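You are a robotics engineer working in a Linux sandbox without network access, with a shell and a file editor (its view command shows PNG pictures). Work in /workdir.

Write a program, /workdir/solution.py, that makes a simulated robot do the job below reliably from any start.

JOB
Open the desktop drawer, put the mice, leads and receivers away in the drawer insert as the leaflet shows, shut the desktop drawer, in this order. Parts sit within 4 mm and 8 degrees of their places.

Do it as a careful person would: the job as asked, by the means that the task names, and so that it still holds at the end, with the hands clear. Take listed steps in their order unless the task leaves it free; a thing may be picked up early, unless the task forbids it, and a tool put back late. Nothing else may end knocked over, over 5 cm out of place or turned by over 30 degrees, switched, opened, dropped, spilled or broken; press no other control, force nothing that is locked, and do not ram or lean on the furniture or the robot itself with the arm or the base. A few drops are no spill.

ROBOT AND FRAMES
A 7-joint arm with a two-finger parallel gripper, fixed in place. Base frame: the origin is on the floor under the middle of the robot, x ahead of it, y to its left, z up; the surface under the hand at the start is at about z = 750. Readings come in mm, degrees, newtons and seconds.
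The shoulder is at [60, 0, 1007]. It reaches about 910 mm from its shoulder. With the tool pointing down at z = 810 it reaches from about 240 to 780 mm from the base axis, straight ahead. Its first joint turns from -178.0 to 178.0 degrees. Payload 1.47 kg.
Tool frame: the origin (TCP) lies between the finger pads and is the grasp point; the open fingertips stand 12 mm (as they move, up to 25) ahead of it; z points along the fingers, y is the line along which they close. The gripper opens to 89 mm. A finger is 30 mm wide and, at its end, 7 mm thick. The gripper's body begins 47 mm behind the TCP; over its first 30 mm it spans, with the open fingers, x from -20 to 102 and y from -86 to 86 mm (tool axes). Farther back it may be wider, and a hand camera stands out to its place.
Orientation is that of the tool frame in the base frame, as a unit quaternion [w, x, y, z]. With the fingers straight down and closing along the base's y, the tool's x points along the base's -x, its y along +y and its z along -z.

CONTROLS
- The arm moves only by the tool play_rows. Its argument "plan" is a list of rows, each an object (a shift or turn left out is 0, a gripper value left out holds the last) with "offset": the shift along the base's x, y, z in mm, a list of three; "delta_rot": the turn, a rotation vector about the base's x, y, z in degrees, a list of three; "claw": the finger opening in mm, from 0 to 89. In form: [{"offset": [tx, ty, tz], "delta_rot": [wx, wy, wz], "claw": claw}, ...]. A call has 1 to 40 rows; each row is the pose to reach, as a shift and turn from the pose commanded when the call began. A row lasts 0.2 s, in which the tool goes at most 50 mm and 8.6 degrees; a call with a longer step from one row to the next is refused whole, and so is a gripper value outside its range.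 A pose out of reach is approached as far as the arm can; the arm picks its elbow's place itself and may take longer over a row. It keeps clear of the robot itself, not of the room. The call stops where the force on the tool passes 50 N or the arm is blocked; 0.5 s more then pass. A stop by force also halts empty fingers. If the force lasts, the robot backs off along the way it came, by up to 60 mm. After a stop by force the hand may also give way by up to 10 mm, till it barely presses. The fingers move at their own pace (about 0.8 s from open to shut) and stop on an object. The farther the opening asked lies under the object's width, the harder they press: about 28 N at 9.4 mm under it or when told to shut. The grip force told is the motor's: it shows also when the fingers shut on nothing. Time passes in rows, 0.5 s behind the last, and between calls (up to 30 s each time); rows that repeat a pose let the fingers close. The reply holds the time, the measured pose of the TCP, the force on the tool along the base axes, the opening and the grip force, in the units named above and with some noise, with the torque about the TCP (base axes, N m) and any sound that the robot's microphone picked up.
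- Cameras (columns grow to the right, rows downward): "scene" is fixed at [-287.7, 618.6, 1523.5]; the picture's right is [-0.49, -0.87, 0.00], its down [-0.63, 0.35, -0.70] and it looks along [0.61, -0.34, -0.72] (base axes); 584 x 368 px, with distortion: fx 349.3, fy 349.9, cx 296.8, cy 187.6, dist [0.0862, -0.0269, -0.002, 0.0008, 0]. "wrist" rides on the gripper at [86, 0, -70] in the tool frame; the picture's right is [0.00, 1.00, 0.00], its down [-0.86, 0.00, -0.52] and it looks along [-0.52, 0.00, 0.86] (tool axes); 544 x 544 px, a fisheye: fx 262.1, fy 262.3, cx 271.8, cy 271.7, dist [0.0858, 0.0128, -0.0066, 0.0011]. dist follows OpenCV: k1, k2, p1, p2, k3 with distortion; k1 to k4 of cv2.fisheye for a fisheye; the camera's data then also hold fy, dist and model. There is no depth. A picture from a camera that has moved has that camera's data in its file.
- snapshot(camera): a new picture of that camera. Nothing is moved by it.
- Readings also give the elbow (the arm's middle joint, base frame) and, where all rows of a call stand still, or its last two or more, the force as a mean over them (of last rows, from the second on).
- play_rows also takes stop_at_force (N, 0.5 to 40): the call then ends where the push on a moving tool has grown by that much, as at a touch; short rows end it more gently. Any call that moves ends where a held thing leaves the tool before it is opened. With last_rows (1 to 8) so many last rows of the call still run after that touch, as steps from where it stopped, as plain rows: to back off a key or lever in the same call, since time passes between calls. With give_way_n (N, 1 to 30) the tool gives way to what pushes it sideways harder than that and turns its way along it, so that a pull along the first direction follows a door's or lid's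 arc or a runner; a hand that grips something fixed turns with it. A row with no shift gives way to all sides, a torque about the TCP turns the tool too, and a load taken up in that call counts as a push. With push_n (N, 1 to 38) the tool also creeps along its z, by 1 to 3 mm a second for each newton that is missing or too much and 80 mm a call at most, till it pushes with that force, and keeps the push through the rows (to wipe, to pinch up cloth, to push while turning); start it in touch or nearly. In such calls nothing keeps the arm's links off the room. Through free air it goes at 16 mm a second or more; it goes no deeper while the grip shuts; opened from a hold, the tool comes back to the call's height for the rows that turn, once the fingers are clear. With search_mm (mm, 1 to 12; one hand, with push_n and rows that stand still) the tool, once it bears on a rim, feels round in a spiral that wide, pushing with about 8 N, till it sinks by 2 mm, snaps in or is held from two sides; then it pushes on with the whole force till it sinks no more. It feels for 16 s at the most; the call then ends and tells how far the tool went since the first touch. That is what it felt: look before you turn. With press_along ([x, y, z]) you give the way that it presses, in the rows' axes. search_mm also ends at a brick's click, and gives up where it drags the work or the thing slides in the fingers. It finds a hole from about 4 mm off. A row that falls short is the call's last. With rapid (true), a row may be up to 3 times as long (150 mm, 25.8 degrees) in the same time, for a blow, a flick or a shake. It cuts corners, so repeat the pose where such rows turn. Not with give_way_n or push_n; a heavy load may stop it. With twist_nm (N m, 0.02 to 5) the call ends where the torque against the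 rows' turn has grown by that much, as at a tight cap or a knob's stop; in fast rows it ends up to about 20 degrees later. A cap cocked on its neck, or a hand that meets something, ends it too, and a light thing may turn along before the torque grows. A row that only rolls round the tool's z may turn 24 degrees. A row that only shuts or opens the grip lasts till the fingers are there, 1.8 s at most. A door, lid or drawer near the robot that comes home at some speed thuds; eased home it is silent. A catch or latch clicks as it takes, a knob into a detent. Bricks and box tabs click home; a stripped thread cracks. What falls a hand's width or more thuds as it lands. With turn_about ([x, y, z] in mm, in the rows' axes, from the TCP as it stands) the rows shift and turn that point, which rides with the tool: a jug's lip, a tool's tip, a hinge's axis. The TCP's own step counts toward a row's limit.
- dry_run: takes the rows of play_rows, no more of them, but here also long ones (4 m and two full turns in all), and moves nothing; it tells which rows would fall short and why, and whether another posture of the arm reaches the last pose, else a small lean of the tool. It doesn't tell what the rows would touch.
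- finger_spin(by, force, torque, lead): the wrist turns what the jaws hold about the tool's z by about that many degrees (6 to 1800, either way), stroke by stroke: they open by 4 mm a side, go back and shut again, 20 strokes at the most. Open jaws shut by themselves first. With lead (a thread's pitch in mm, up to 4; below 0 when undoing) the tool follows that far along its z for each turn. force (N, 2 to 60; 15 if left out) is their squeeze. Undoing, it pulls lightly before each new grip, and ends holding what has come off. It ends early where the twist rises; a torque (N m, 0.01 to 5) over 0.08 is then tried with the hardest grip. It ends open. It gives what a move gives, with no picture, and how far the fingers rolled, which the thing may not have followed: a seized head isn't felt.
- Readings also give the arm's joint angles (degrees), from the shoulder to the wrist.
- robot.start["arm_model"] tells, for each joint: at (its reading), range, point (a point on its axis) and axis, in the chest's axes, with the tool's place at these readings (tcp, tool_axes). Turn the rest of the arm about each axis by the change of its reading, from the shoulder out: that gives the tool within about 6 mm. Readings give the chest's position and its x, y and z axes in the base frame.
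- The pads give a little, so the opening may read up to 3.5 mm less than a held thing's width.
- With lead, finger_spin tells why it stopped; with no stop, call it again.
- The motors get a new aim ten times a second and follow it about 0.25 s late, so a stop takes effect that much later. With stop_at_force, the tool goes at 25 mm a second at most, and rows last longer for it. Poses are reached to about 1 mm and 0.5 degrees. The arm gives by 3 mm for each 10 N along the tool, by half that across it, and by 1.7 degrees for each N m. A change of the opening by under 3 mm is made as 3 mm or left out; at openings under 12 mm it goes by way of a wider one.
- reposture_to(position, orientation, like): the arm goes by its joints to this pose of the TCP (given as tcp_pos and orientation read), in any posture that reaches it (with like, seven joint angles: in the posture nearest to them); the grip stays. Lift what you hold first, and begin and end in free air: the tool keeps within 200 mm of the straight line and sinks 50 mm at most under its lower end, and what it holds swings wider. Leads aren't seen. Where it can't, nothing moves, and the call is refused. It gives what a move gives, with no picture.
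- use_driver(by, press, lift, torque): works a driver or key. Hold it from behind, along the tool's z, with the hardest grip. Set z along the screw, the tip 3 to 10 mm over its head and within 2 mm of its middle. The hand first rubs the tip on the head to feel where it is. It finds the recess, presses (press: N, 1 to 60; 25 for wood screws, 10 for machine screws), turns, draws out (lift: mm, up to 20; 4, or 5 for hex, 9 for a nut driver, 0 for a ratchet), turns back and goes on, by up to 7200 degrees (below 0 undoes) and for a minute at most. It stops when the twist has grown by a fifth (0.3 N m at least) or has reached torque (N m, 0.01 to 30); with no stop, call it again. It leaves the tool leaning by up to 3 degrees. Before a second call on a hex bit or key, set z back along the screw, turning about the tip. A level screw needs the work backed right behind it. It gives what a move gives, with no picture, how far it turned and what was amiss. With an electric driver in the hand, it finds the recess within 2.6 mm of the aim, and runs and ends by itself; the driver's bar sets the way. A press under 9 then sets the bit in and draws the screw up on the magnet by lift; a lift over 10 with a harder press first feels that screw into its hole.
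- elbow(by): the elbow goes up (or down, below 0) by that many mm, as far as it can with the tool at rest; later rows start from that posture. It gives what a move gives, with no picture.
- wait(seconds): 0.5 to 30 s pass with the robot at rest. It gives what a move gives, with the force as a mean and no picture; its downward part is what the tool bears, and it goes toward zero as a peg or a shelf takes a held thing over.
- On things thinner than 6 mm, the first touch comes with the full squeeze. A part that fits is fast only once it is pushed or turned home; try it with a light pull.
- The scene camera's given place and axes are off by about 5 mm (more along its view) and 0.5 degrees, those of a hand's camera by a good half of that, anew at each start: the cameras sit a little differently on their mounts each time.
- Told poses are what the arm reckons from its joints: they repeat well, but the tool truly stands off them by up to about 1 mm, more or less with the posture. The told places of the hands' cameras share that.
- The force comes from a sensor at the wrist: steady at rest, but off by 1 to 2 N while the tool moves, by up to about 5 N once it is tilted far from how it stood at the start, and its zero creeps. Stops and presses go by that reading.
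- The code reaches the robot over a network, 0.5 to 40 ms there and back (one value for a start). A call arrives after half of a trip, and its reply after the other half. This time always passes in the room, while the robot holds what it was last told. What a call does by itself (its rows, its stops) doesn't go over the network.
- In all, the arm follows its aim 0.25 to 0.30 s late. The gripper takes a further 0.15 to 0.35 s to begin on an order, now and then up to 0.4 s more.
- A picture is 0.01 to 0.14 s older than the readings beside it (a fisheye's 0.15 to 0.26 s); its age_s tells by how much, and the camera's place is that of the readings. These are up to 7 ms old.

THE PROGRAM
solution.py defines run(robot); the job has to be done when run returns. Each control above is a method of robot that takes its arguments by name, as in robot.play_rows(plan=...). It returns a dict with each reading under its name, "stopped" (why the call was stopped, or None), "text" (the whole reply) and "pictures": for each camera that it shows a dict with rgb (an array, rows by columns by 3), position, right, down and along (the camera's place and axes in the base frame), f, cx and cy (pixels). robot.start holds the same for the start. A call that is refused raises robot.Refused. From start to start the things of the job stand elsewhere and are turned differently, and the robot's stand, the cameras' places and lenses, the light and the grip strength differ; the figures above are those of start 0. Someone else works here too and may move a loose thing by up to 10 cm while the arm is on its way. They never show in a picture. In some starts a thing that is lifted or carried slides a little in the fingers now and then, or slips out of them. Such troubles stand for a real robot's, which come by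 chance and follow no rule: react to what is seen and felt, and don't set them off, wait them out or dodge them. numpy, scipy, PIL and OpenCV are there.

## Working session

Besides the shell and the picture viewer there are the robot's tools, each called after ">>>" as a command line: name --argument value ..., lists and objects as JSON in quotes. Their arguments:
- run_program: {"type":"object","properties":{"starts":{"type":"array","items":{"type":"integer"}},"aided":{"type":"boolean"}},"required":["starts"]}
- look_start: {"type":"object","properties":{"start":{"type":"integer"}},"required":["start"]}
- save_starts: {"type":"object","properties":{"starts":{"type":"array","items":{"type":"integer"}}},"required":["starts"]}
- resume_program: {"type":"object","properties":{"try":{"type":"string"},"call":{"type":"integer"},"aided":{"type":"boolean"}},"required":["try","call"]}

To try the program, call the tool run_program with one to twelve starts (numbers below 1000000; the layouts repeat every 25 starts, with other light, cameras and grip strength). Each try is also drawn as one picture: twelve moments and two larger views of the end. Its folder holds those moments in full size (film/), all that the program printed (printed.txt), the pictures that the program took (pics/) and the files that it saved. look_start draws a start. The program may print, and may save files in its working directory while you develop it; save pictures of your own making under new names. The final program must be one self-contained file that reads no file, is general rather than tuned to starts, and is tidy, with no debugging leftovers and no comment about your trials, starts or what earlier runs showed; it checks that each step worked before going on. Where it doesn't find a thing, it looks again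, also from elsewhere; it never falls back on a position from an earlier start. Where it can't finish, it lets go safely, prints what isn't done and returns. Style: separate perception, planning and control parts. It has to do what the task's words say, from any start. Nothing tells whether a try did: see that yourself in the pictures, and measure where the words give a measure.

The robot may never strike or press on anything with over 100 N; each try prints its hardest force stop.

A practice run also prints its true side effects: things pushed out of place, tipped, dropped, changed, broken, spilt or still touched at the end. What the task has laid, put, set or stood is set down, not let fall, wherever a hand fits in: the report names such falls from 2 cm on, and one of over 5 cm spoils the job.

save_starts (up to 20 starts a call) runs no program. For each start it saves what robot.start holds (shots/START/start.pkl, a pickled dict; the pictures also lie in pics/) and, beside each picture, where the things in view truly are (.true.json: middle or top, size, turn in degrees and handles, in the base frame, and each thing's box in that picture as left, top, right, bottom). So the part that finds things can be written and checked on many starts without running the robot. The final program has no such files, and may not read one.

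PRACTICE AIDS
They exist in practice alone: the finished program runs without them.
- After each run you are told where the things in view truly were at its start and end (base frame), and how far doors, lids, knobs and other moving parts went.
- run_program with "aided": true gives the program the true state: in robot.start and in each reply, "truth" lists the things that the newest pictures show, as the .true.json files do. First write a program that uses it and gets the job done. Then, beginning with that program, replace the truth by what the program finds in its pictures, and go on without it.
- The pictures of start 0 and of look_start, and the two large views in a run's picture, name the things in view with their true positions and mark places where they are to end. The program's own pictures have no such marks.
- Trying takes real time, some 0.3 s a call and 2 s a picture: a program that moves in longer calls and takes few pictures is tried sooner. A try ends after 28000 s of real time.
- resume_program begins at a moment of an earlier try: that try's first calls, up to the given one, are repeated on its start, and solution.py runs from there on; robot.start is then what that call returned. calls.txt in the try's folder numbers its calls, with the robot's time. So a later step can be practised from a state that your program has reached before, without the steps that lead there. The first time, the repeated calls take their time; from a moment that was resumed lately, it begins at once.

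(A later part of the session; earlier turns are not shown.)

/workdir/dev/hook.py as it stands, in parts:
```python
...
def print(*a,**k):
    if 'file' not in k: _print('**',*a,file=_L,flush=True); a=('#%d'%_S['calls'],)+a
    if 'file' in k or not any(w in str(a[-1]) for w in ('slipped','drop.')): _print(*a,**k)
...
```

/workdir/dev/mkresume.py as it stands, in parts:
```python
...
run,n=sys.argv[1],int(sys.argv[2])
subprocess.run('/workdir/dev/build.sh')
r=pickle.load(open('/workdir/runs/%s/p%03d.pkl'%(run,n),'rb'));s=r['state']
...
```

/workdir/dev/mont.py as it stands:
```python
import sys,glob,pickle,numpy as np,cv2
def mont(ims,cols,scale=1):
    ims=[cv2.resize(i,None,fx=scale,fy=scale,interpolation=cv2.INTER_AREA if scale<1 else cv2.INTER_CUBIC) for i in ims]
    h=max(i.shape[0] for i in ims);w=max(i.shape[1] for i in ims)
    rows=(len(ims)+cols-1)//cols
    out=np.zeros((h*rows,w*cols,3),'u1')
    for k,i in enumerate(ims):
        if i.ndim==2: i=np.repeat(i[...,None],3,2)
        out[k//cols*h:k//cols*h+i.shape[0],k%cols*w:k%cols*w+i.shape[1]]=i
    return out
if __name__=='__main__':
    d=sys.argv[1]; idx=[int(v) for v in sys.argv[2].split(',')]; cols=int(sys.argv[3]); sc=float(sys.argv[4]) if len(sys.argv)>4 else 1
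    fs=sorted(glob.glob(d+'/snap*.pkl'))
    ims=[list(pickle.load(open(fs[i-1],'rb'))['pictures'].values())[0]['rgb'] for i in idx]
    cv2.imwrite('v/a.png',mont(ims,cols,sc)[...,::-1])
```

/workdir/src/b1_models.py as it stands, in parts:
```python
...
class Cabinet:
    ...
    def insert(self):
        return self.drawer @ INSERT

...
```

```bash
cd /workdir && ls runs/049_start412/pics | sed -n '1,6p;120,250p' | grep png | tr '\n' ' '; cat runs/049_start412/pics/$(ls runs/049_start412/pics | grep json | tail -1); cat src/c3_things.py
```

```text
000_scene.png 000_wrist.png 001_scene.png 319_wrist.png 324_wrist.png 333_wrist.png 338_wrist.png 344_wrist.png 353_wrist.png 365_wrist.png 368_wrist.png 371_wrist.png 375_wrist.png 378_wrist.png 398_wrist.png 401_wrist.png 404_wrist.png 408_wrist.png 411_wrist.png 416_wrist.png 422_wrist.png 425_wrist.png 428_wrist.png 432_wrist.png 435_wrist.png 440_wrist.png 446_wrist.png 449_wrist.png 452_wrist.png 455_wrist.png 458_wrist.png 464_wrist.png 470_wrist.png 472_wrist.png 474_wrist.png 476_wrist.png 479_wrist.png 485_wrist.png 492_wrist.png 495_wrist.png 498_wrist.png 501_wrist.png 504_wrist.png 510_wrist.png 517_wrist.png 520_wrist.png 523_wrist.png 525_wrist.png 527_wrist.png 533_wrist.png 539_wrist.png 541_wrist.png 544_wrist.png 548_wrist.png 551_wrist.png 555_wrist.png 562_wrist.png 565_wrist.png 567_wrist.png 570_wrist.png 572_wrist.png 576_wrist.png 581_wrist.png 583_wrist.png 586_wrist.png 589_wrist.png 592_wrist.png 597_wrist.png {"position": [619.4, 152.0, 934.7], "right": [0.7021, -0.7121, -0.002], "down": [-0.6631, -0.6548, 0.3626], "along": [-0.2596, -0.2533, -0.932], "f": 262.1, "cx": 271.8, "cy": 271.7, "fy": 262.3, "dist": [0.0858, 0.0128, -0.0066, 0.0011], "model": "fisheye", "age_s": 0.218}

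# ---- The things

FLAT = np.array([1, 1, 0, 0, 0, 2])  # the freedom of a thing that lies flat on a known surface
END_FOR_END = turn(z=180)


@functools.lru_cache(maxsize=None)
def shape_of(kind, backdrop):
    """The kind's edges in front of the "desk", the blue "insert" or "anything"."""
    lines, small = [], kind in (RECEIVER, *LYING_RECEIVERS)
    if small and (backdrop == "desk" or kind.standing):  # only the top stands out
        top = rounded_rectangle(0, 0, *np.ptp(kind.body[:, :2], axis=0) - 0.6, 1) + kind.top - (0, 0, 0.3)
        return Shape([(top, LIGHT_LEFT)], step=1.5)
    if kind in MICE:
        lines = with_mirror_image(MOUSE_WELL, DARK_LEFT) + sum(map(dark_line, MOUSE_SEAMS), [])
    if kind is BLACK_MOUSE:
        lines += with_mirror_image(MOUSE_WHEEL, LIGHT_LEFT)
    if kind in (LEAD, LEAD_ON_BACK):
        lines = [(LEAD_BAND, BLUE_LEFT)] + with_mirror_image(LEAD_PLUG_SIDE, LIGHT_LEFT)
        lines += [(apply(END_FOR_END, corners), contrast) for corners, contrast in lines]
    if kind is LEAD_ON_SIDE:
        lines = [(apply(end, LEAD_BAND) * (0.7, 1, 1.5), BLUE_LEFT) for end in (IDENTITY, END_FOR_END)]
    dark = {"desk": MUCH_DARKER_LEFT, "insert": GREY_LEFT, "anything": BLACK_LEFT}[backdrop]
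    outline = LIGHT_LEFT if kind.light else DARK_BLUISH_LEFT if kind is STAND else dark
    body = kind.body[kind.body[:, 2] > 5] if kind is WHITE_MOUSE else kind.body  # its foot is in shade
    return Shape(lines, [(body, outline)], step=1.5 if small else 3)


def other_way_round(kind, pose):
    return pose @ shift(*kind.top) @ END_FOR_END @ shift(*-kind.top)


def grey_at(view, pose, points):
    return view.colours(view.project(apply(pose, points))).mean(-1)


def blueness(colours):
    return (colours[..., 2] - colours[..., 0]) / (colours.mean(-1) + 15)


def heading_evidence(kind, pose, view):
    """Above 0 where the thing's wheel or silver plug is at the end that the pose says."""
    def stands_out(candidate, line, half_width):
        points = np.linspace(*line, 7)[:, None] + grid(np.linspace(-half_width, half_width, 13), [0], [0])
        profile = grey_at(view, candidate, points).mean(0)
        return np.abs(profile - np.linspace(profile[0], profile[-1], len(profile))).max() + 3

    def mark(candidate):
        if kind in MICE:
            return stands_out(candidate, np.multiply(MOUSE_WHEEL, (0, 1, 1)), 9)
        if kind in LYING_RECEIVERS:
            return stands_out(candidate, [(0, y, 0.8 * kind.size[2]) for y in (-10, -15)], 12)
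        plug = np.array(LEAD_PLUG)[:, None] + grid((-1.5, 0, 1.5), [0], [0])
        return grey_at(view, candidate, plug).max(1).mean()

    ends = apply(pose, grid([0], (-25, 25), [kind.size[2]]))
    if kind not in (*MICE, LEAD, *LYING_RECEIVERS) or not view.sees(ends).all():
        return 0.0
    return float(np.log((mark(pose) + 1) / (mark(other_way_round(kind, pose)) + 1)))


def plug_depth(pose, view, blinds):
    """How far a lead's silver plug lies under its band, as a close view from either end shows it."""
    eye_x, eye_y, eye_z = apply(inverse(pose), view.eye)
    side = np.sign(eye_y)

    def shift_of_far_edge(y, across, weights):
        shifts = -side * np.arange(-5, 5, 0.1)
        colours = view.colours(view.project(apply(pose, grid(across, y + shifts, [LEAD_FACE]))))
        profile = (colours @ weights).reshape(len(across), -1).mean(0)
        return shifts[ndimage.gaussian_filter1d(profile, 5, order=1).argmin()]

    middle_line = apply(pose, grid([0], range(-32, 13, 4), [LEAD_FACE]))
    if abs(eye_y) < 25 + 3 * abs(eye_x) or not view.sees(middle_line, blinds).all():
        return 0.0
    end = LEAD_PLUG_ENDS[int(side < 0)]
    plug = shift_of_far_edge(end, (-1, 0, 1), (1, 0, 0))
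    band = shift_of_far_edge(-7.9 * side, (-7, -6, -5, -4, 4, 5, 6, 7), (-1, 0, 1))
    return float((plug - band) * (eye_z - LEAD_FACE) / (eye_y - end))


def fit_thing(kind, pose, views, error, backdrop="desk", blinds=()):
    """Fit a thing whose pose is known to about error mm, and find which way round it lies."""
    def fit_from(start):
        return fit_shape(shape_of(kind, backdrop), start, views, FLAT * error, reach, blinds)

    pixel = min(np.linalg.norm(view.eye - pose[:3, 3]) / view.focal[0] for view in views)
    reach = int(np.clip(2 * error / pixel, 4, 24))
    fit = fit_from(pose)
    if error > 4 and 0.15 < fit.support < 0.8:
        others = [fit_from(pose @ displacement(sign * error * np.array(step))) for sign in (1, -1)
                  for step in ((1, 0, 0, 0, 0, 0), (0, 1, 0, 0, 0, 0), (0, 0, 0, 0, 0, 1.5))]
        fit = max([fit] + others, key=lambda entry: entry.support)
    if kind in MICE_ON_SIDE:
        return max(fit, fit_from(other_way_round(kind, fit.pose)), key=lambda entry: entry.support)
    if sum(heading_evidence(kind, fit.pose, view) for view in views) < -0.1:
        fit = fit_from(other_way_round(kind, fit.pose))
    return fit


class SurfaceMap:
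    """The desk or the insert as one view shows it, drawn from above."""

    STEP = 2.5
    LEVEL = 14.0  # what is this high over the surface is drawn in its true place

    def __init__(self, view, frame, ranges, backdrop, blinds):
        self.view, self.frame, self.backdrop = view, frame, backdrop
        self.origin = np.array(ranges)[:, 0]
        axes = [np.arange(low, high, self.STEP) for low, high in ranges]
        points = apply(frame, grid(*axes, [self.LEVEL])).reshape(*map(len, axes), 3)
        self.points = points
        self.seen = (view.sees(points, blinds) & (unit(view.eye - points)[..., 2] > 0.55)
                     & (np.linalg.norm(points[..., :2], axis=-1) < FARTHEST))
        colours = view.colours(view.project(points)).clip(0, 255)
        colours[~self.seen] = np.median(colours[self.seen], axis=0) if self.seen.any() else 128
        if backdrop == "desk":
            ground = cv2.medianBlur(colours.astype(np.uint8), 81).astype(np.float32)
            tone = colours[..., :2].mean(-1) / (ground[..., :2].mean(-1) + 1)
            self.light = np.clip((tone - 1) / 0.35, 0, 1)
            self.dark = np.clip((0.85 - ndimage.grey_opening(tone, 7)) / 0.5, 0, 1)
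        else:
            blue = blueness(cv2.GaussianBlur(colours, (0, 0), 0.6))
            ground = np.median(colours[blue >= np.median(blue)], axis=0)
            foreign = np.clip(2 - 3 * blue / max(blueness(ground), 0.1), 0, 1)
            tone = colours[..., 0] / ground[2]
            self.light, self.dark = foreign * (tone > 1), foreign * (tone < 0.75)

    def cells(self, points):
        cells = (apply(inverse(self.frame), points)[..., :2] - self.origin) / self.STEP
        return tuple(np.moveaxis(np.clip(cells.round(), 0, np.subtract(self.seen.shape, 1)), -1, 0)
                     .astype(int))

    def drawn_at(self, points):
        """Where points of any height are drawn, in cells and fractions of cells."""
        eye, points = (apply(inverse(self.frame), part) for part in (self.view.eye, points))
        rays = points - eye
        spots = eye[:2] + rays[..., :2] * (self.LEVEL - eye[2]) / np.minimum(rays[..., 2:], -1)
        return (spots - self.origin) / self.STEP

    def shows_bare(self, points):
        cells = self.cells(points)
        return self.seen[cells] & (np.maximum(self.light, self.dark)[cells] < 0.5)

    def sighted(self, pose, height):
        """Where a thing is whose patch is drawn at the pose, but is at this height over the surface."""
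        ray = self.view.eye - apply(pose, (0, 0, self.LEVEL))
        return shift(*ray[:2] * (height - self.LEVEL) / ray[2]) @ pose

    def patches(self, width, length, light, least):
        """Poses at which a patch of this size stands out from what is around it, best first."""
        seen = self.seen.astype(np.float32)
        strength = ((self.light if light else self.dark) * seen).astype(np.float32)
        side = np.arange(-26, 27) * self.STEP
        spots, yaws, scores = grid(side, side, [0]), np.arange(0, 180, 15), []
        for yaw in yaws:
            x, y, _ = np.abs(apply(turn(z=-yaw), spots)).T
            beyond = np.maximum(x - width / 2, y - length / 2).reshape(len(side), -1)
            means = []
            for part in (beyond < -2, (beyond > 4) & (beyond < 12)):
                kernel = (part / part.sum()).astype(np.float32)
                share, total = (cv2.filter2D(m, -1, kernel, borderType=cv2.BORDER_CONSTANT)
                                for m in (seen, strength))
                means.append(total / np.maximum(share, 0.8 if not means else 0.3))
            scores.append(means[0] - means[1])
        best = np.max(scores, axis=0)
        peaks = np.argwhere((best == ndimage.maximum_filter(best, 13)) & (best > least))
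        return [self.frame @ shift(*(self.origin + peak * self.STEP))
                @ turn(z=yaws[np.argmax([score[tuple(peak)] for score in scores])])
                for peak in sorted(peaks, key=lambda peak: -best[tuple(peak)])[:6]]


def has_marks(kind, pose, views):
    """Whether a mouse shows its wheel, and a lead its blue band and its plug, in any of the views."""
    def band(view):
        points = grid((-4, 0, 4), (-30, 0, 30), [kind.size[2] - 1])
        blue = blueness(view.colours(view.project(apply(pose, points))).reshape(3, 3, 3).mean(0))
        return blue[1] - max(blue[0], blue[2])

    if kind in (*MICE, LEAD) and max(heading_evidence(kind, pose, view) for view in views) < 0.5:
        return False
    return kind.name != LEAD.name or max(map(band, views)) > 0.15


def is_new(thing, others):
    """Whether the thing doesn't take up the same room as any of the others."""
    return all(thing.box.distance(other.middle) >= 3 and other.box.distance(thing.middle) >= 3
               for other in others)


def is_outside(thing, boxes):
    return all(box.distance(thing.middle) > 3 for box in boxes)


def views_showing(maps, pose):
    """Of the maps' views that show this spot, the three that look down on it most steeply."""
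    views = [surface.view for surface in maps if surface.seen[surface.cells(pose[:3, 3])]]
    return sorted(views, key=lambda view: -unit(view.eye - pose[:3, 3])[2])[:3]


def best_first(found):
    """The things of (score, thing) pairs by falling score, leaving out any that overlap a better one."""
    things = []
    for _, thing in sorted(found, key=lambda entry: -entry[0]):
        if is_new(thing, things):
            things.append(thing)
    return things


def find_things(maps, kinds, blinds):
    """All things of these kinds that lie flat on the desk, the clearest first."""
    found = []
    for kind in kinds:
        width = np.ptp(kind.body[:, 0]) - 1
        settled = []
        for surface in maps:
            for pose in surface.patches(width, kind.size[1] - 4, kind.light, 0.25):
                views = views_showing(maps, pose)
                if not views or any(gap(pose, done)[0] < 25 for done in settled):
                    continue
                fit = fit_thing(kind, pose, views, 6, "desk", blinds)
                thing = Thing(kind, fit.pose)
                if (fit.support > (0.55 if kind.standing else 0.42) and fit.seen > 0.4
                        and has_marks(kind, fit.pose, views) and is_outside(thing, blinds)):
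                    found.append((fit.support - 0.2 * (kind is STAND), thing))
                    settled += [fit.pose] * (fit.support > 0.65)
    return best_first(found)


def is_white(thing, views):
    """Whether the top of a small thing is lighter than what is round it, on every side."""
    width, length = np.ptp(thing.kind.body[:, :2], axis=0)
    top = thing.pose @ shift(*thing.kind.top)
    sides = np.array([(1, 0, 0), (-1, 0, 0), (0, 1, 0), (0, -1, 0)]) * (width / 2 + 14, length / 2 + 14, 0)
    inside = grid((-width / 4, width / 4), (-length / 4, length / 4), [0])
    ratios = [grey_at(view, top, inside).mean() / np.sort(grey_at(view, top, sides))[-2] for view in views]
    return np.median(ratios) > 1.15


def find_strays(maps, known, blinds):
    """Receivers that stand or lie on the mapped surface, or lie on the stand, the clearest first."""
    found = []
    for surface in maps:
        for pose in surface.patches(14, 18, True, 0.2):
            views = views_showing(maps, pose)
            under = {thing.kind for thing in known if thing.box.distance(apply(pose, (0, 0, 14))) < 4}
            if not views or under - {STAND}:
                continue
            ways = [(RECEIVER, 0), *itertools.product(LYING_RECEIVERS, {0, STAND.size[2] * bool(under)})]
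            for kind, floor in ways:
                start = raised(surface.sighted(pose, floor + kind.size[2]), floor) @ shift(*-kind.top[:2])
                fit = fit_thing(kind, start @ turn(z=90 * (kind is RECEIVER)), views, 5, "desk", blinds)
                thing = Thing(kind, fit.pose)
                if (fit.support > 0.6 and fit.seen > 0.6 and is_white(thing, views)
                        and is_outside(thing, blinds) and is_new(thing, known)):
                    found.append((fit.support * fit.seen ** 0.5, thing))
    return best_first(found)


def receivers_in(stand, maps):
    """The receivers that stand in the slots of the stand."""
    found = []
    for slot in (stand.pose @ slot for slot in STAND_SLOTS):
        views = views_showing(maps, slot)
        fit = views and fit_thing(RECEIVER, slot, views, 2)
        if fit and fit.support > 0.65 and gap(fit.pose, slot)[0] < 3.5:
            found.append(Thing(RECEIVER, slot))
    return found


def insert_shape():
    holes = [rounded_rectangle(*pocket[:2, 3], *size) for pockets, size in
             ((MOUSE_POCKETS, (61, 105, 20)), (LEAD_POCKETS, (30.4, 86, 7))) for pocket in pockets]
    shape = Shape([(hole, DARK_LEFT) for hole in holes], step=2.5)
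    shape.lines += [Edges.line(rounded_rectangle(*slot[:2, 3], 12.8, 5.2, 0.2), DARK_LEFT, 1.2)
                    for slot in RECEIVER_SLOTS]
    return shape


def drawer_shape():
    """The insert's rim and the top of the drawer's front, in the insert's frame."""
    top = rounded_rectangle(0, 9, 2 * HALF_FRONT - 1, 18, 0.2) + (0, 0, CABINET_TOP - 0.8)
    return Shape([(rounded_rectangle(0, 0, *INSERT_SIZE, 0.2), BLUE_LEFT),
                  (apply(inverse(INSERT), top), LIGHT_LEFT)], step=6)


def fit_insert(world, shape, views, error, blinds=()):
    blinds = [*world.cabinet.blinds(), *blinds] + [thing.box.grown(3) for thing in world.things()]
    freedom = (error, error, 0, 0, 0, error / 6)
    return fit_shape(shape, world.cabinet.insert, views, freedom, 4 + 3 * error, blinds)


def locate_drawer(world, views):
    """The cabinet with its drawer where the views show it; a knock may have sent it in."""
    cabinet = world.cabinet
    fits = [fit_insert(world.with_drawer_at(opened), drawer_shape(), views, 4)
            for opened in cabinet.opened - np.arange(0, 130, 10)]
    best = max(fits, key=lambda fit: fit.support * fit.seen ** 0.3)
    return cabinet.with_insert_at(best.pose) if best.support > 0.45 else cabinet


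def locate_pockets(world, view, load):
    """The cabinet with its insert where a close view shows the pockets, past the load's box."""
    fit = fit_insert(world, insert_shape(), [view], 1.5, [load.grown(1)])
    return world.cabinet.with_insert_at(fit.pose) if fit.support > 0.5 else world.cabinet


def fit_held(kind, tool, hold, view):
    """The tool's pose in the frame of the thing that it holds, which may have slid from hold.

    Only a mouse is large enough for one view to tell how low it hangs; others keep their height.
    """
    large = kind in MICE
    freedom = np.r_[0.7 - 0.4 * np.abs(hold[:2, 1]), 2 * large, 0.5 + large * np.abs(hold[:3, 1])]
    expected, shape, fits = tool @ inverse(hold), shape_of(kind, "insert"), []
    lengthwise = (0,) if kind is RECEIVER else (0, -7, 7, -14, 14, -21, 21)
    for y, drop in itertools.product(lengthwise, (0, 5) if large else (0,)):
        start = shift(z=-drop) @ expected @ shift(y=y)
        fit = fit_shape(shape, start, [view], freedom * (1 + abs(y) / 7), reach=8)
        fits.append((fit.support - 0.05 * bool(y) - 0.01 * bool(drop), fit))
    _, best = max(fits, key=lambda entry: entry[0])
    return inverse(best.pose) @ tool if best.support > 0.35 else hold
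```

```bash
cd /workdir && cat > dev/pm.py <<'E'
# pm.py run n1,n2,... cols scale [crop]: montage of a try's own pictures
import sys,cv2,numpy as np
sys.path.insert(0,'/workdir/dev')
from mont import mont
run=sys.argv[1];ims=[]
for n in sys.argv[2].split(','):
    im=cv2.imread('/workdir/runs/%s/pics/%03d_wrist.png'%(run,int(n)))
    if len(sys.argv)>5:
        l,t,r,b=map(int,sys.argv[5].split(','));im=im[t:b,l:r].copy()
    cv2.putText(im,n,(3,14),0,0.5,(0,255,255),1);ims.append(im)
cv2.imwrite('/workdir/v/a.png',mont(ims,int(sys.argv[3]),float(sys.argv[4])))
E
python dev/pm.py 049_start412 333,338,344,353,365,368,416,440,464,485 5 0.9 130,120,420,440
```

```text
(no output)
```

View /workdir/v/a.png

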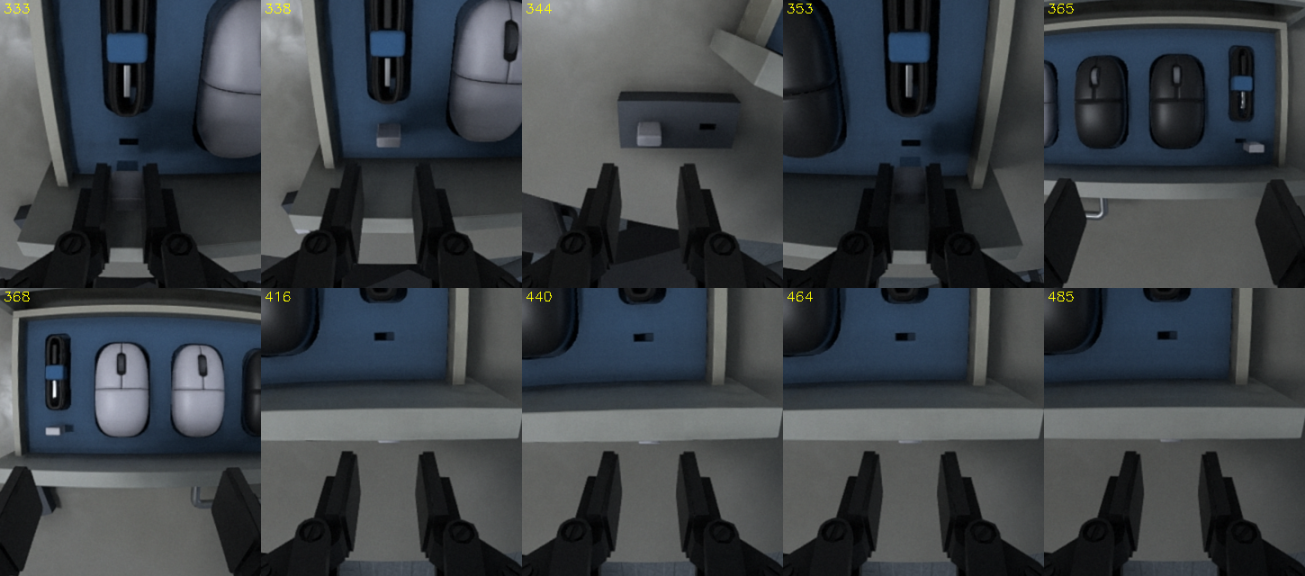

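```bash
cd /workdir && cat src/e_control.py; python - <<'E'
import os,re
for run in ('049_start412','049_start418','049_start421'):
    calls=[l.split() for l in open(f'runs/{run}/calls.txt')]
    snaps=[c for c in calls if c[3]=='snapshot']
    pics=sorted({int(f.split('_')[0]) for f in os.listdir(f'runs/{run}/pics')})[1:]
    print(run,len(snaps),len(pics))
    print(' '.join(f"{p}:{c[0]}@{float(c[1]):.0f}" for p,c in list(zip(pics,snaps))[(50 if run.endswith('412') else 35):(72 if run.endswith('412') else 75)]))
E
```

```text
# ======================================================================================
# Control: the arm and the cameras
# ======================================================================================

ROWS_PER_CALL = 40
SQUEEZE = 12.0  # the fingers are asked to shut by so much more than a thing is wide


class Trouble(Exception):
    """A step didn't work out. It may, after another look."""


class Slipped(Trouble):
    """The held thing has left the fingers."""


class Refused(Trouble):
    """The robot has refused a call."""


class FellShort(Trouble):
    """The arm hasn't reached the end of a move."""


class Arm:
    """Moves the arm and the fingers, and keeps the latest reading."""

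    def __init__(self, robot):
        self.robot = robot
        self.note(robot.start)
        self.aim = self.pose  # the pose last commanded, from which the next rows count

    def note(self, reading):
        w, x, y, z = reading["orientation"]
        self.pose = shift(*reading["tcp_pos"])
        self.pose[:3, :3] = Rotation.from_quat([x, y, z, w]).as_matrix()
        self.opening = reading["gripper_width"]
        _, shoulder, self.twist, _, _, _, self.roll = reading["joint angles"]
        self.swivel = np.degrees(np.arcsin(np.sin(np.radians(shoulder)) * np.sin(np.radians(self.twist))))
        self.stopped = reading["stopped"]
        self.holds_something = reading["grasp_force"] > 5 and self.opening > 3

    def call(self, control, aim=None, **arguments):
        try:
            self.note(getattr(self.robot, control)(**arguments))
        except self.robot.Refused as refusal:
            raise Refused(f"{control} was refused: {refusal}") from refusal
        way, spin = difference(self.pose if aim is None or self.stopped else aim, self.pose)
        on_course = np.linalg.norm(way) < 2.5 and np.linalg.norm(spin) < 1.5
        self.aim = nudged(self.pose, -0.8 * way, -0.8 * spin) if on_course else self.pose
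        if self.stopped and "left the tool" in self.stopped:
            raise Slipped("the thing slipped out of the fingers")

    def play(self, poses, **options):
        """Go through the poses. True if a call is stopped on the way."""
        for first in range(0, len(poses), ROWS_PER_CALL):
            batch = poses[first:first + ROWS_PER_CALL]
            moves = [difference(self.aim, pose) for pose in batch]
            self.call("play_rows", batch[-1], **options,
                      plan=[{"offset": way.tolist(), "delta_rot": spin.tolist()} for way, spin in moves])
            if self.stopped:
                return True
            distance, angle = gap(self.pose, batch[-1])
            if distance > 4 or angle > 2.5:
                raise FellShort("the arm fell short of where it should go")
        return False

    def travel(self, legs, step=40):
        """Follow the legs through free air, with a pause at each corner."""
        poses = []
        for leg in legs:
            rows = leg.rows(step)
            poses += rows + rows[-1:]
        if self.play(poses):
            raise Trouble(f"the arm was stopped on its way: {self.stopped}")

    def move(self, *poses, step=25):
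        self.travel([Leg(start, goal) for start, goal in zip((self.aim, *poses), poses)], step)

    def feel(self, goal, force, step):
        """Go straight for the goal, step mm a row, till the hand meets something. True if it does."""
        leg = Leg(self.aim, goal)
        rows = max(int(np.ceil(np.linalg.norm(leg.way) / step)), 1)
        return self.play([leg.at((row + 1) / rows) for row in range(rows)], stop_at_force=force)

    def wipe(self, way, force):
        """Go along the way in small steps, pressing on what is under the fingertips."""
        plan = [{"offset": (share * way).tolist()} for share in np.linspace(0, 1, 17)]
        self.call("play_rows", plan=plan, push_n=force, press_along=[0, 0, -1])

    def creep(self, *poses):
        """Go slowly through the poses, where there is little room."""
        for pose in poses:
            if self.feel(pose, 8, 5):
                raise Trouble("the hand has met something")

    def open_to(self, opening):
        if abs(opening - self.opening) > 2:
            self.call("play_rows", self.aim, plan=[{"claw": float(opening)}] * 3)

    def shut_on(self, width):
        """Shut the fingers. True if they have stopped on something about this wide, or of any width."""
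        self.call("play_rows", self.aim, plan=[{"claw": float(max((width or 0) - SQUEEZE, 0))}] * 3)
        return self.holds_something if width is None else -4.5 < self.opening - width < 3

    def keep_elbow_up(self):
        if abs(self.twist) > 25:
            with contextlib.suppress(Refused):
                self.call("elbow", self.aim, by=200)

    def reposture(self, pose, swivel=0):
        """Go to the pose by the joints, in the wanted posture or else in any."""
        x, y, z, w = Rotation.from_matrix(pose[:3, :3]).as_quat().tolist()
        goal = dict(position=pose[:3, 3].tolist(), orientation=[w, x, y, z])
        try:
            self.call("reposture_to", like=[float(angle) for angle in joints_for(pose, swivel)], **goal)
        except Refused:
            self.call("reposture_to", **goal)


class Cameras:
    """Takes pictures and makes views of them."""

    def __init__(self, robot, arm):
        self.robot, self.arm = robot, arm
        self.mount = inverse(arm.pose) @ told_camera_pose(robot.start["pictures"]["wrist"])

    def picture(self, camera):
        return sharpened(self.robot.snapshot(camera=camera)["pictures"][camera])

    def scene(self):
        picture = self.picture("scene")
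        return View(picture, told_camera_pose(picture))

    def wrist(self):
        hand = [box.grown(1).placed(self.arm.pose)
                for box in (*finger_boxes(self.arm.opening), HAND_BODY)]
        return View(balanced(self.picture("wrist"), self.mount), self.arm.pose @ self.mount, hand)

    def calibrate(self, views):
        """Find how the hand's camera sits, from its views with open fingers; gives them corrected."""
        mount = find_camera_mount([view.picture for view in views], self.mount)
        if mount is None:
            return views
        change, self.mount = inverse(self.mount) @ mount, mount
        return [View(view.picture, view.pose @ change, view.blinds) for view in views]
049_start412 122 122
290:252@541 294:256@547 298:260@553 300:262@556 305:266@573 308:269@578 314:275@588 319:280@596 324:284@603 333:293@617 338:298@627 344:303@633 353:312@650 365:323@671 368:326@675 371:329@680 375:333@685 378:336@690 398:354@749 401:357@753 404:360@759 408:364@764
049_start418 193 193
210:176@384 218:183@398 223:188@407 227:192@415 231:195@420 237:201@429 243:207@440 249:212@449 253:216@456 256:219@460 265:227@474 270:232@482 274:236@490 283:244@503 289:250@515 321:280@577 359:315@649 362:318@653 364:320@657 368:324@663 371:327@668 385:340@723 388:343@727 391:346@733 396:350@739 399:353@744 416:369@797 419:372@801 422:375@807 424:377@810 427:380@815 442:394@863 446:398@868 449:401@873 452:404@878 456:407@883 460:411@916 464:415@921 466:417@924 471:421@929
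049_start421 346 346
205:174@432 211:179@441 215:183@451 218:186@456 226:193@466 231:198@475 236:203@483 239:206@488 246:212@497 251:217@507 255:221@514 259:224@519 266:231@531 271:236@540 276:240@550 279:243@554 285:249@566 290:254@575 295:258@583 298:261@588 308:271@607 311:274@611 315:277@617 319:281@622 322:284@627 327:289@647 331:292@651 339:300@670 345:306@682 351:311@690 358:318@706 367:326@720 372:331@729 376:335@736 387:346@756 391:349@761 394:352@766 397:355@770 399:357@773 403:361@791
```

View /workdir/runs/049_start418/film.png

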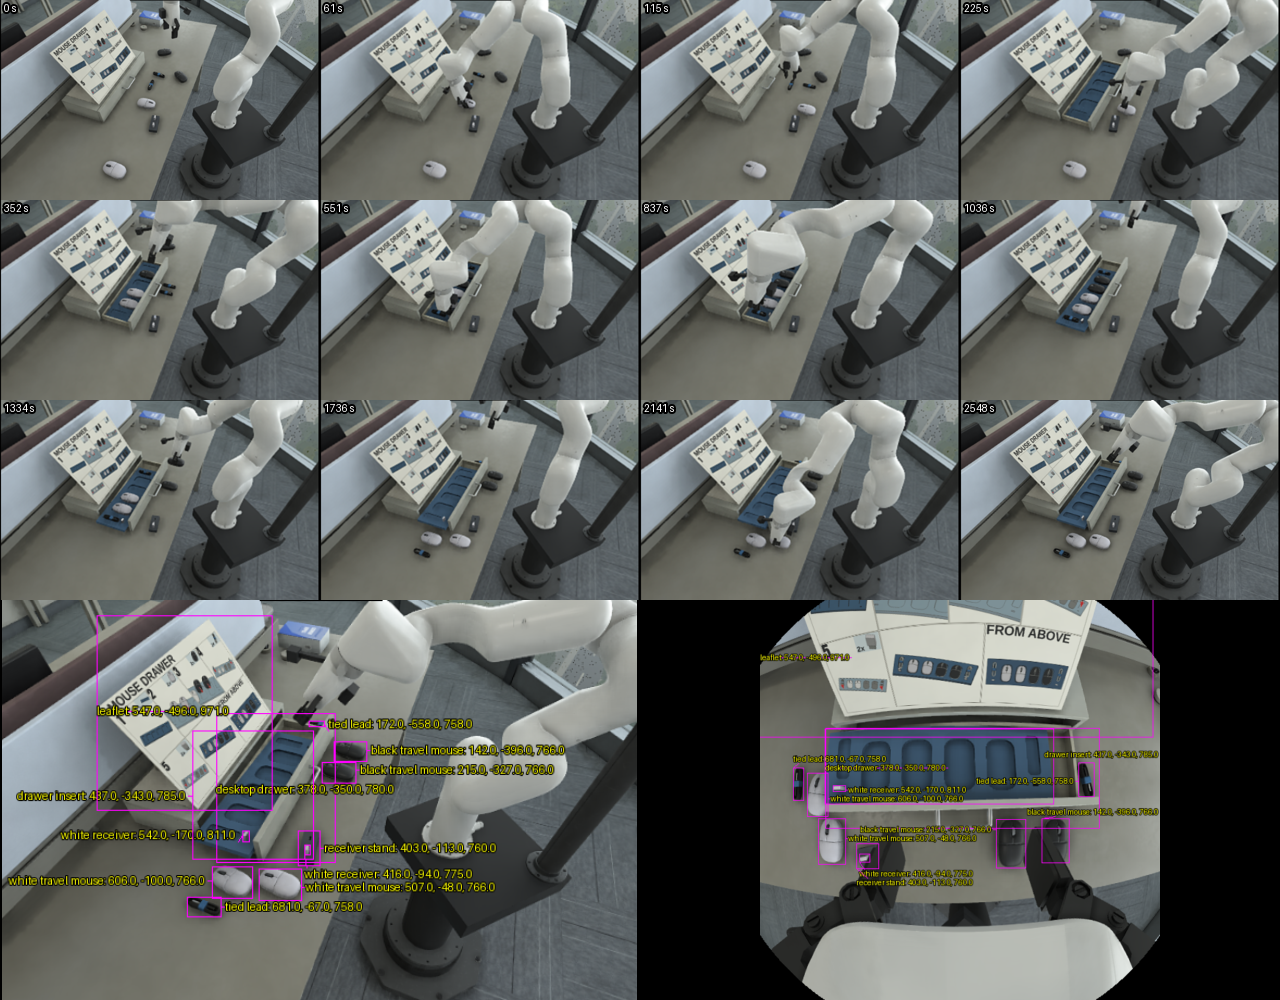

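```bash
cd /workdir && python dev/pm.py 049_start418 283,289,321,359,362,385,388,396,399,416,419,422,442,446,449 5 0.8 110,100,440,440; sed -n '244,260p;276,284p;310,375p' runs/049_start418/calls.txt | awk '{printf "%s:%s%s ", $1,$2,($4=="play_rows"?"":$4)}'
```

```text
244:503.1snapshot 245:504.8 246:507.4 247:510.0 248:512.7 249:515.3 250:515.4snapshot 251:517.0 252:519.9 253:522.4 254:523.9 255:526.5 256:527.9 257:530.5 258:532.1 259:534.7 260:536.1 276:568.6 277:571.2 278:574.1 279:576.7 280:576.7snapshot 281:578.4 282:581.5 283:584.0 284:585.4 310:639.5 311:642.2 312:645.2 313:646.8 314:648.8 315:648.8snapshot 316:651.5 317:653.0 318:653.1snapshot 319:657.2 320:657.3snapshot 321:658.2elbow 322:661.2 323:662.8 324:662.8snapshot 325:665.9 326:667.5 327:667.5snapshot 328:697.4 329:701.1 330:702.7 331:704.3 332:707.3 333:709.1 334:710.4 335:712.0 336:714.8 337:719.6 338:721.2 339:723.4 340:723.4snapshot 341:725.8 342:727.4 343:727.4snapshot 344:731.7 345:733.2 346:733.3snapshot 347:734.2elbow 348:737.2 349:738.8 350:738.8snapshot 351:741.9 352:743.4 353:743.5snapshot 354:771.5 355:772.4elbow 356:774.6 357:776.1 358:777.8 359:780.8 360:782.7 361:783.9 362:785.4 363:787.0 364:789.8 365:790.7elbow 366:793.7 367:795.2 368:797.2 369:797.3snapshot 370:799.7 371:801.3 372:801.3snapshot 373:805.5 374:807.1 375:807.1snapshot 
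```

View /workdir/v/a.png

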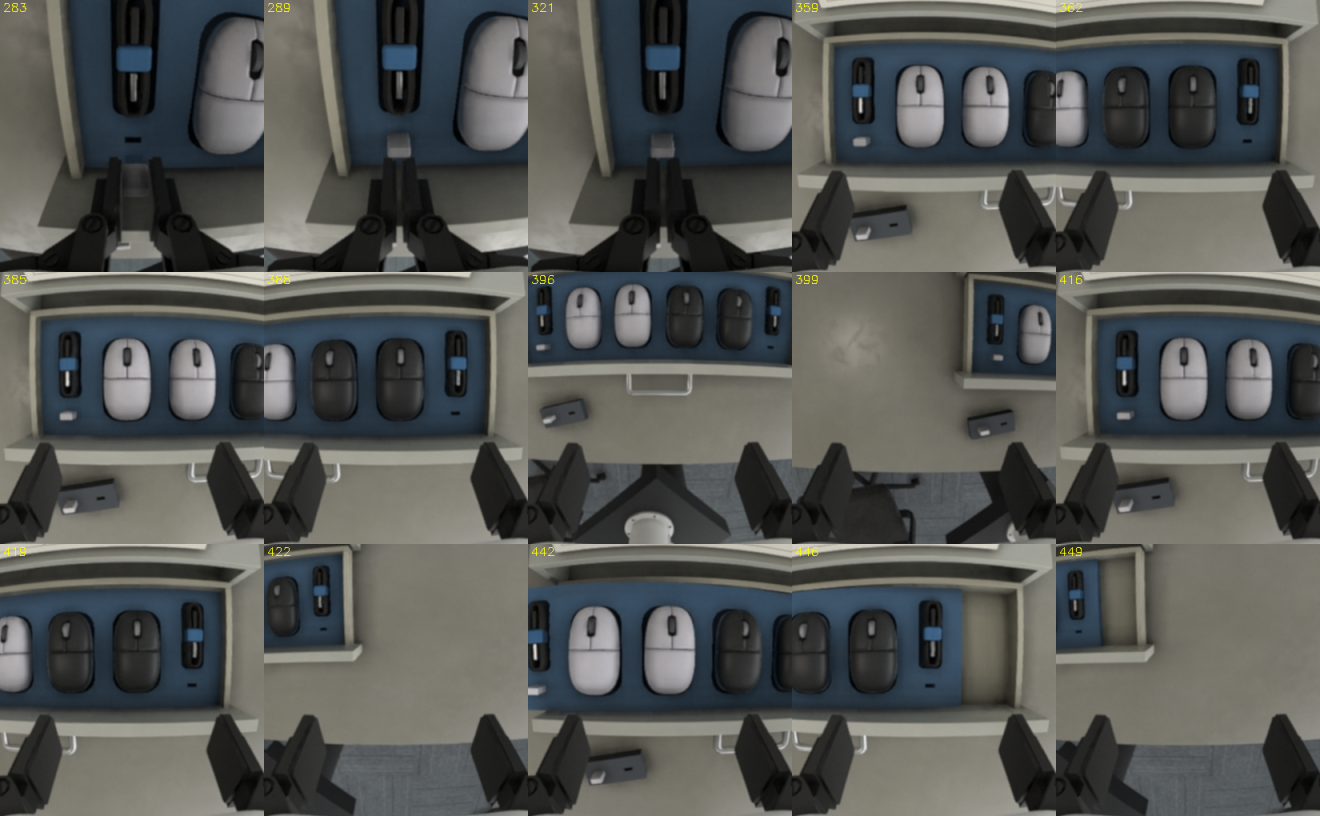

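```bash
cd /workdir && python - <<'E'
import os
run='049_start421'
calls=[l.split() for l in open(f'runs/{run}/calls.txt')]
snaps=[c for c in calls if c[3]=='snapshot']
pics=sorted({int(f.split('_')[0]) for f in os.listdir(f'runs/{run}/pics')})[1:]
print(' '.join(f"{p}:{c[0]}@{float(c[1]):.0f}" for p,c in list(zip(pics,snaps))[75:120]))
E
sed -n '312,323p' runs/049_start412/calls.txt | awk '{printf "%s:%s%s ", $1,$2,($4=="play_rows"?"":$4)}'; echo;  sed -n '293,298p' runs/049_start412/calls.txt | awk '{printf "%s:%s%s ", $1,$2,($4=="play_rows"?"":$4)}'
```

```text
415:372@811 418:375@815 421:378@820 424:381@825 427:384@830 431:387@848 434:390@852 437:393@857 441:397@861 447:402@900 450:405@904 453:408@910 457:412@916 460:415@920 463:418@941 467:421@945 469:423@948 472:426@952 476:430@987 480:434@992 484:437@998 487:440@1002 490:443@1007 494:447@1028 497:450@1031 499:452@1034 503:456@1039 523:475@1105 525:477@1108 529:481@1114 535:487@1124 539:490@1129 543:494@1150 547:498@1155 550:501@1159 553:504@1163 558:508@1202 561:511@1206 567:517@1216 572:522@1224 578:528@1235 580:530@1237 584:534@1244 588:538@1249 590:540@1252
312:649.5snapshot 313:651.1 314:653.7 315:656.2 316:657.6 317:660.1 318:661.6 319:664.4 320:667.1 321:668.6 322:670.8 323:670.8snapshot 
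293:617.3snapshot 294:618.9 295:623.4 296:624.9 297:626.6 298:626.6snapshot 
```

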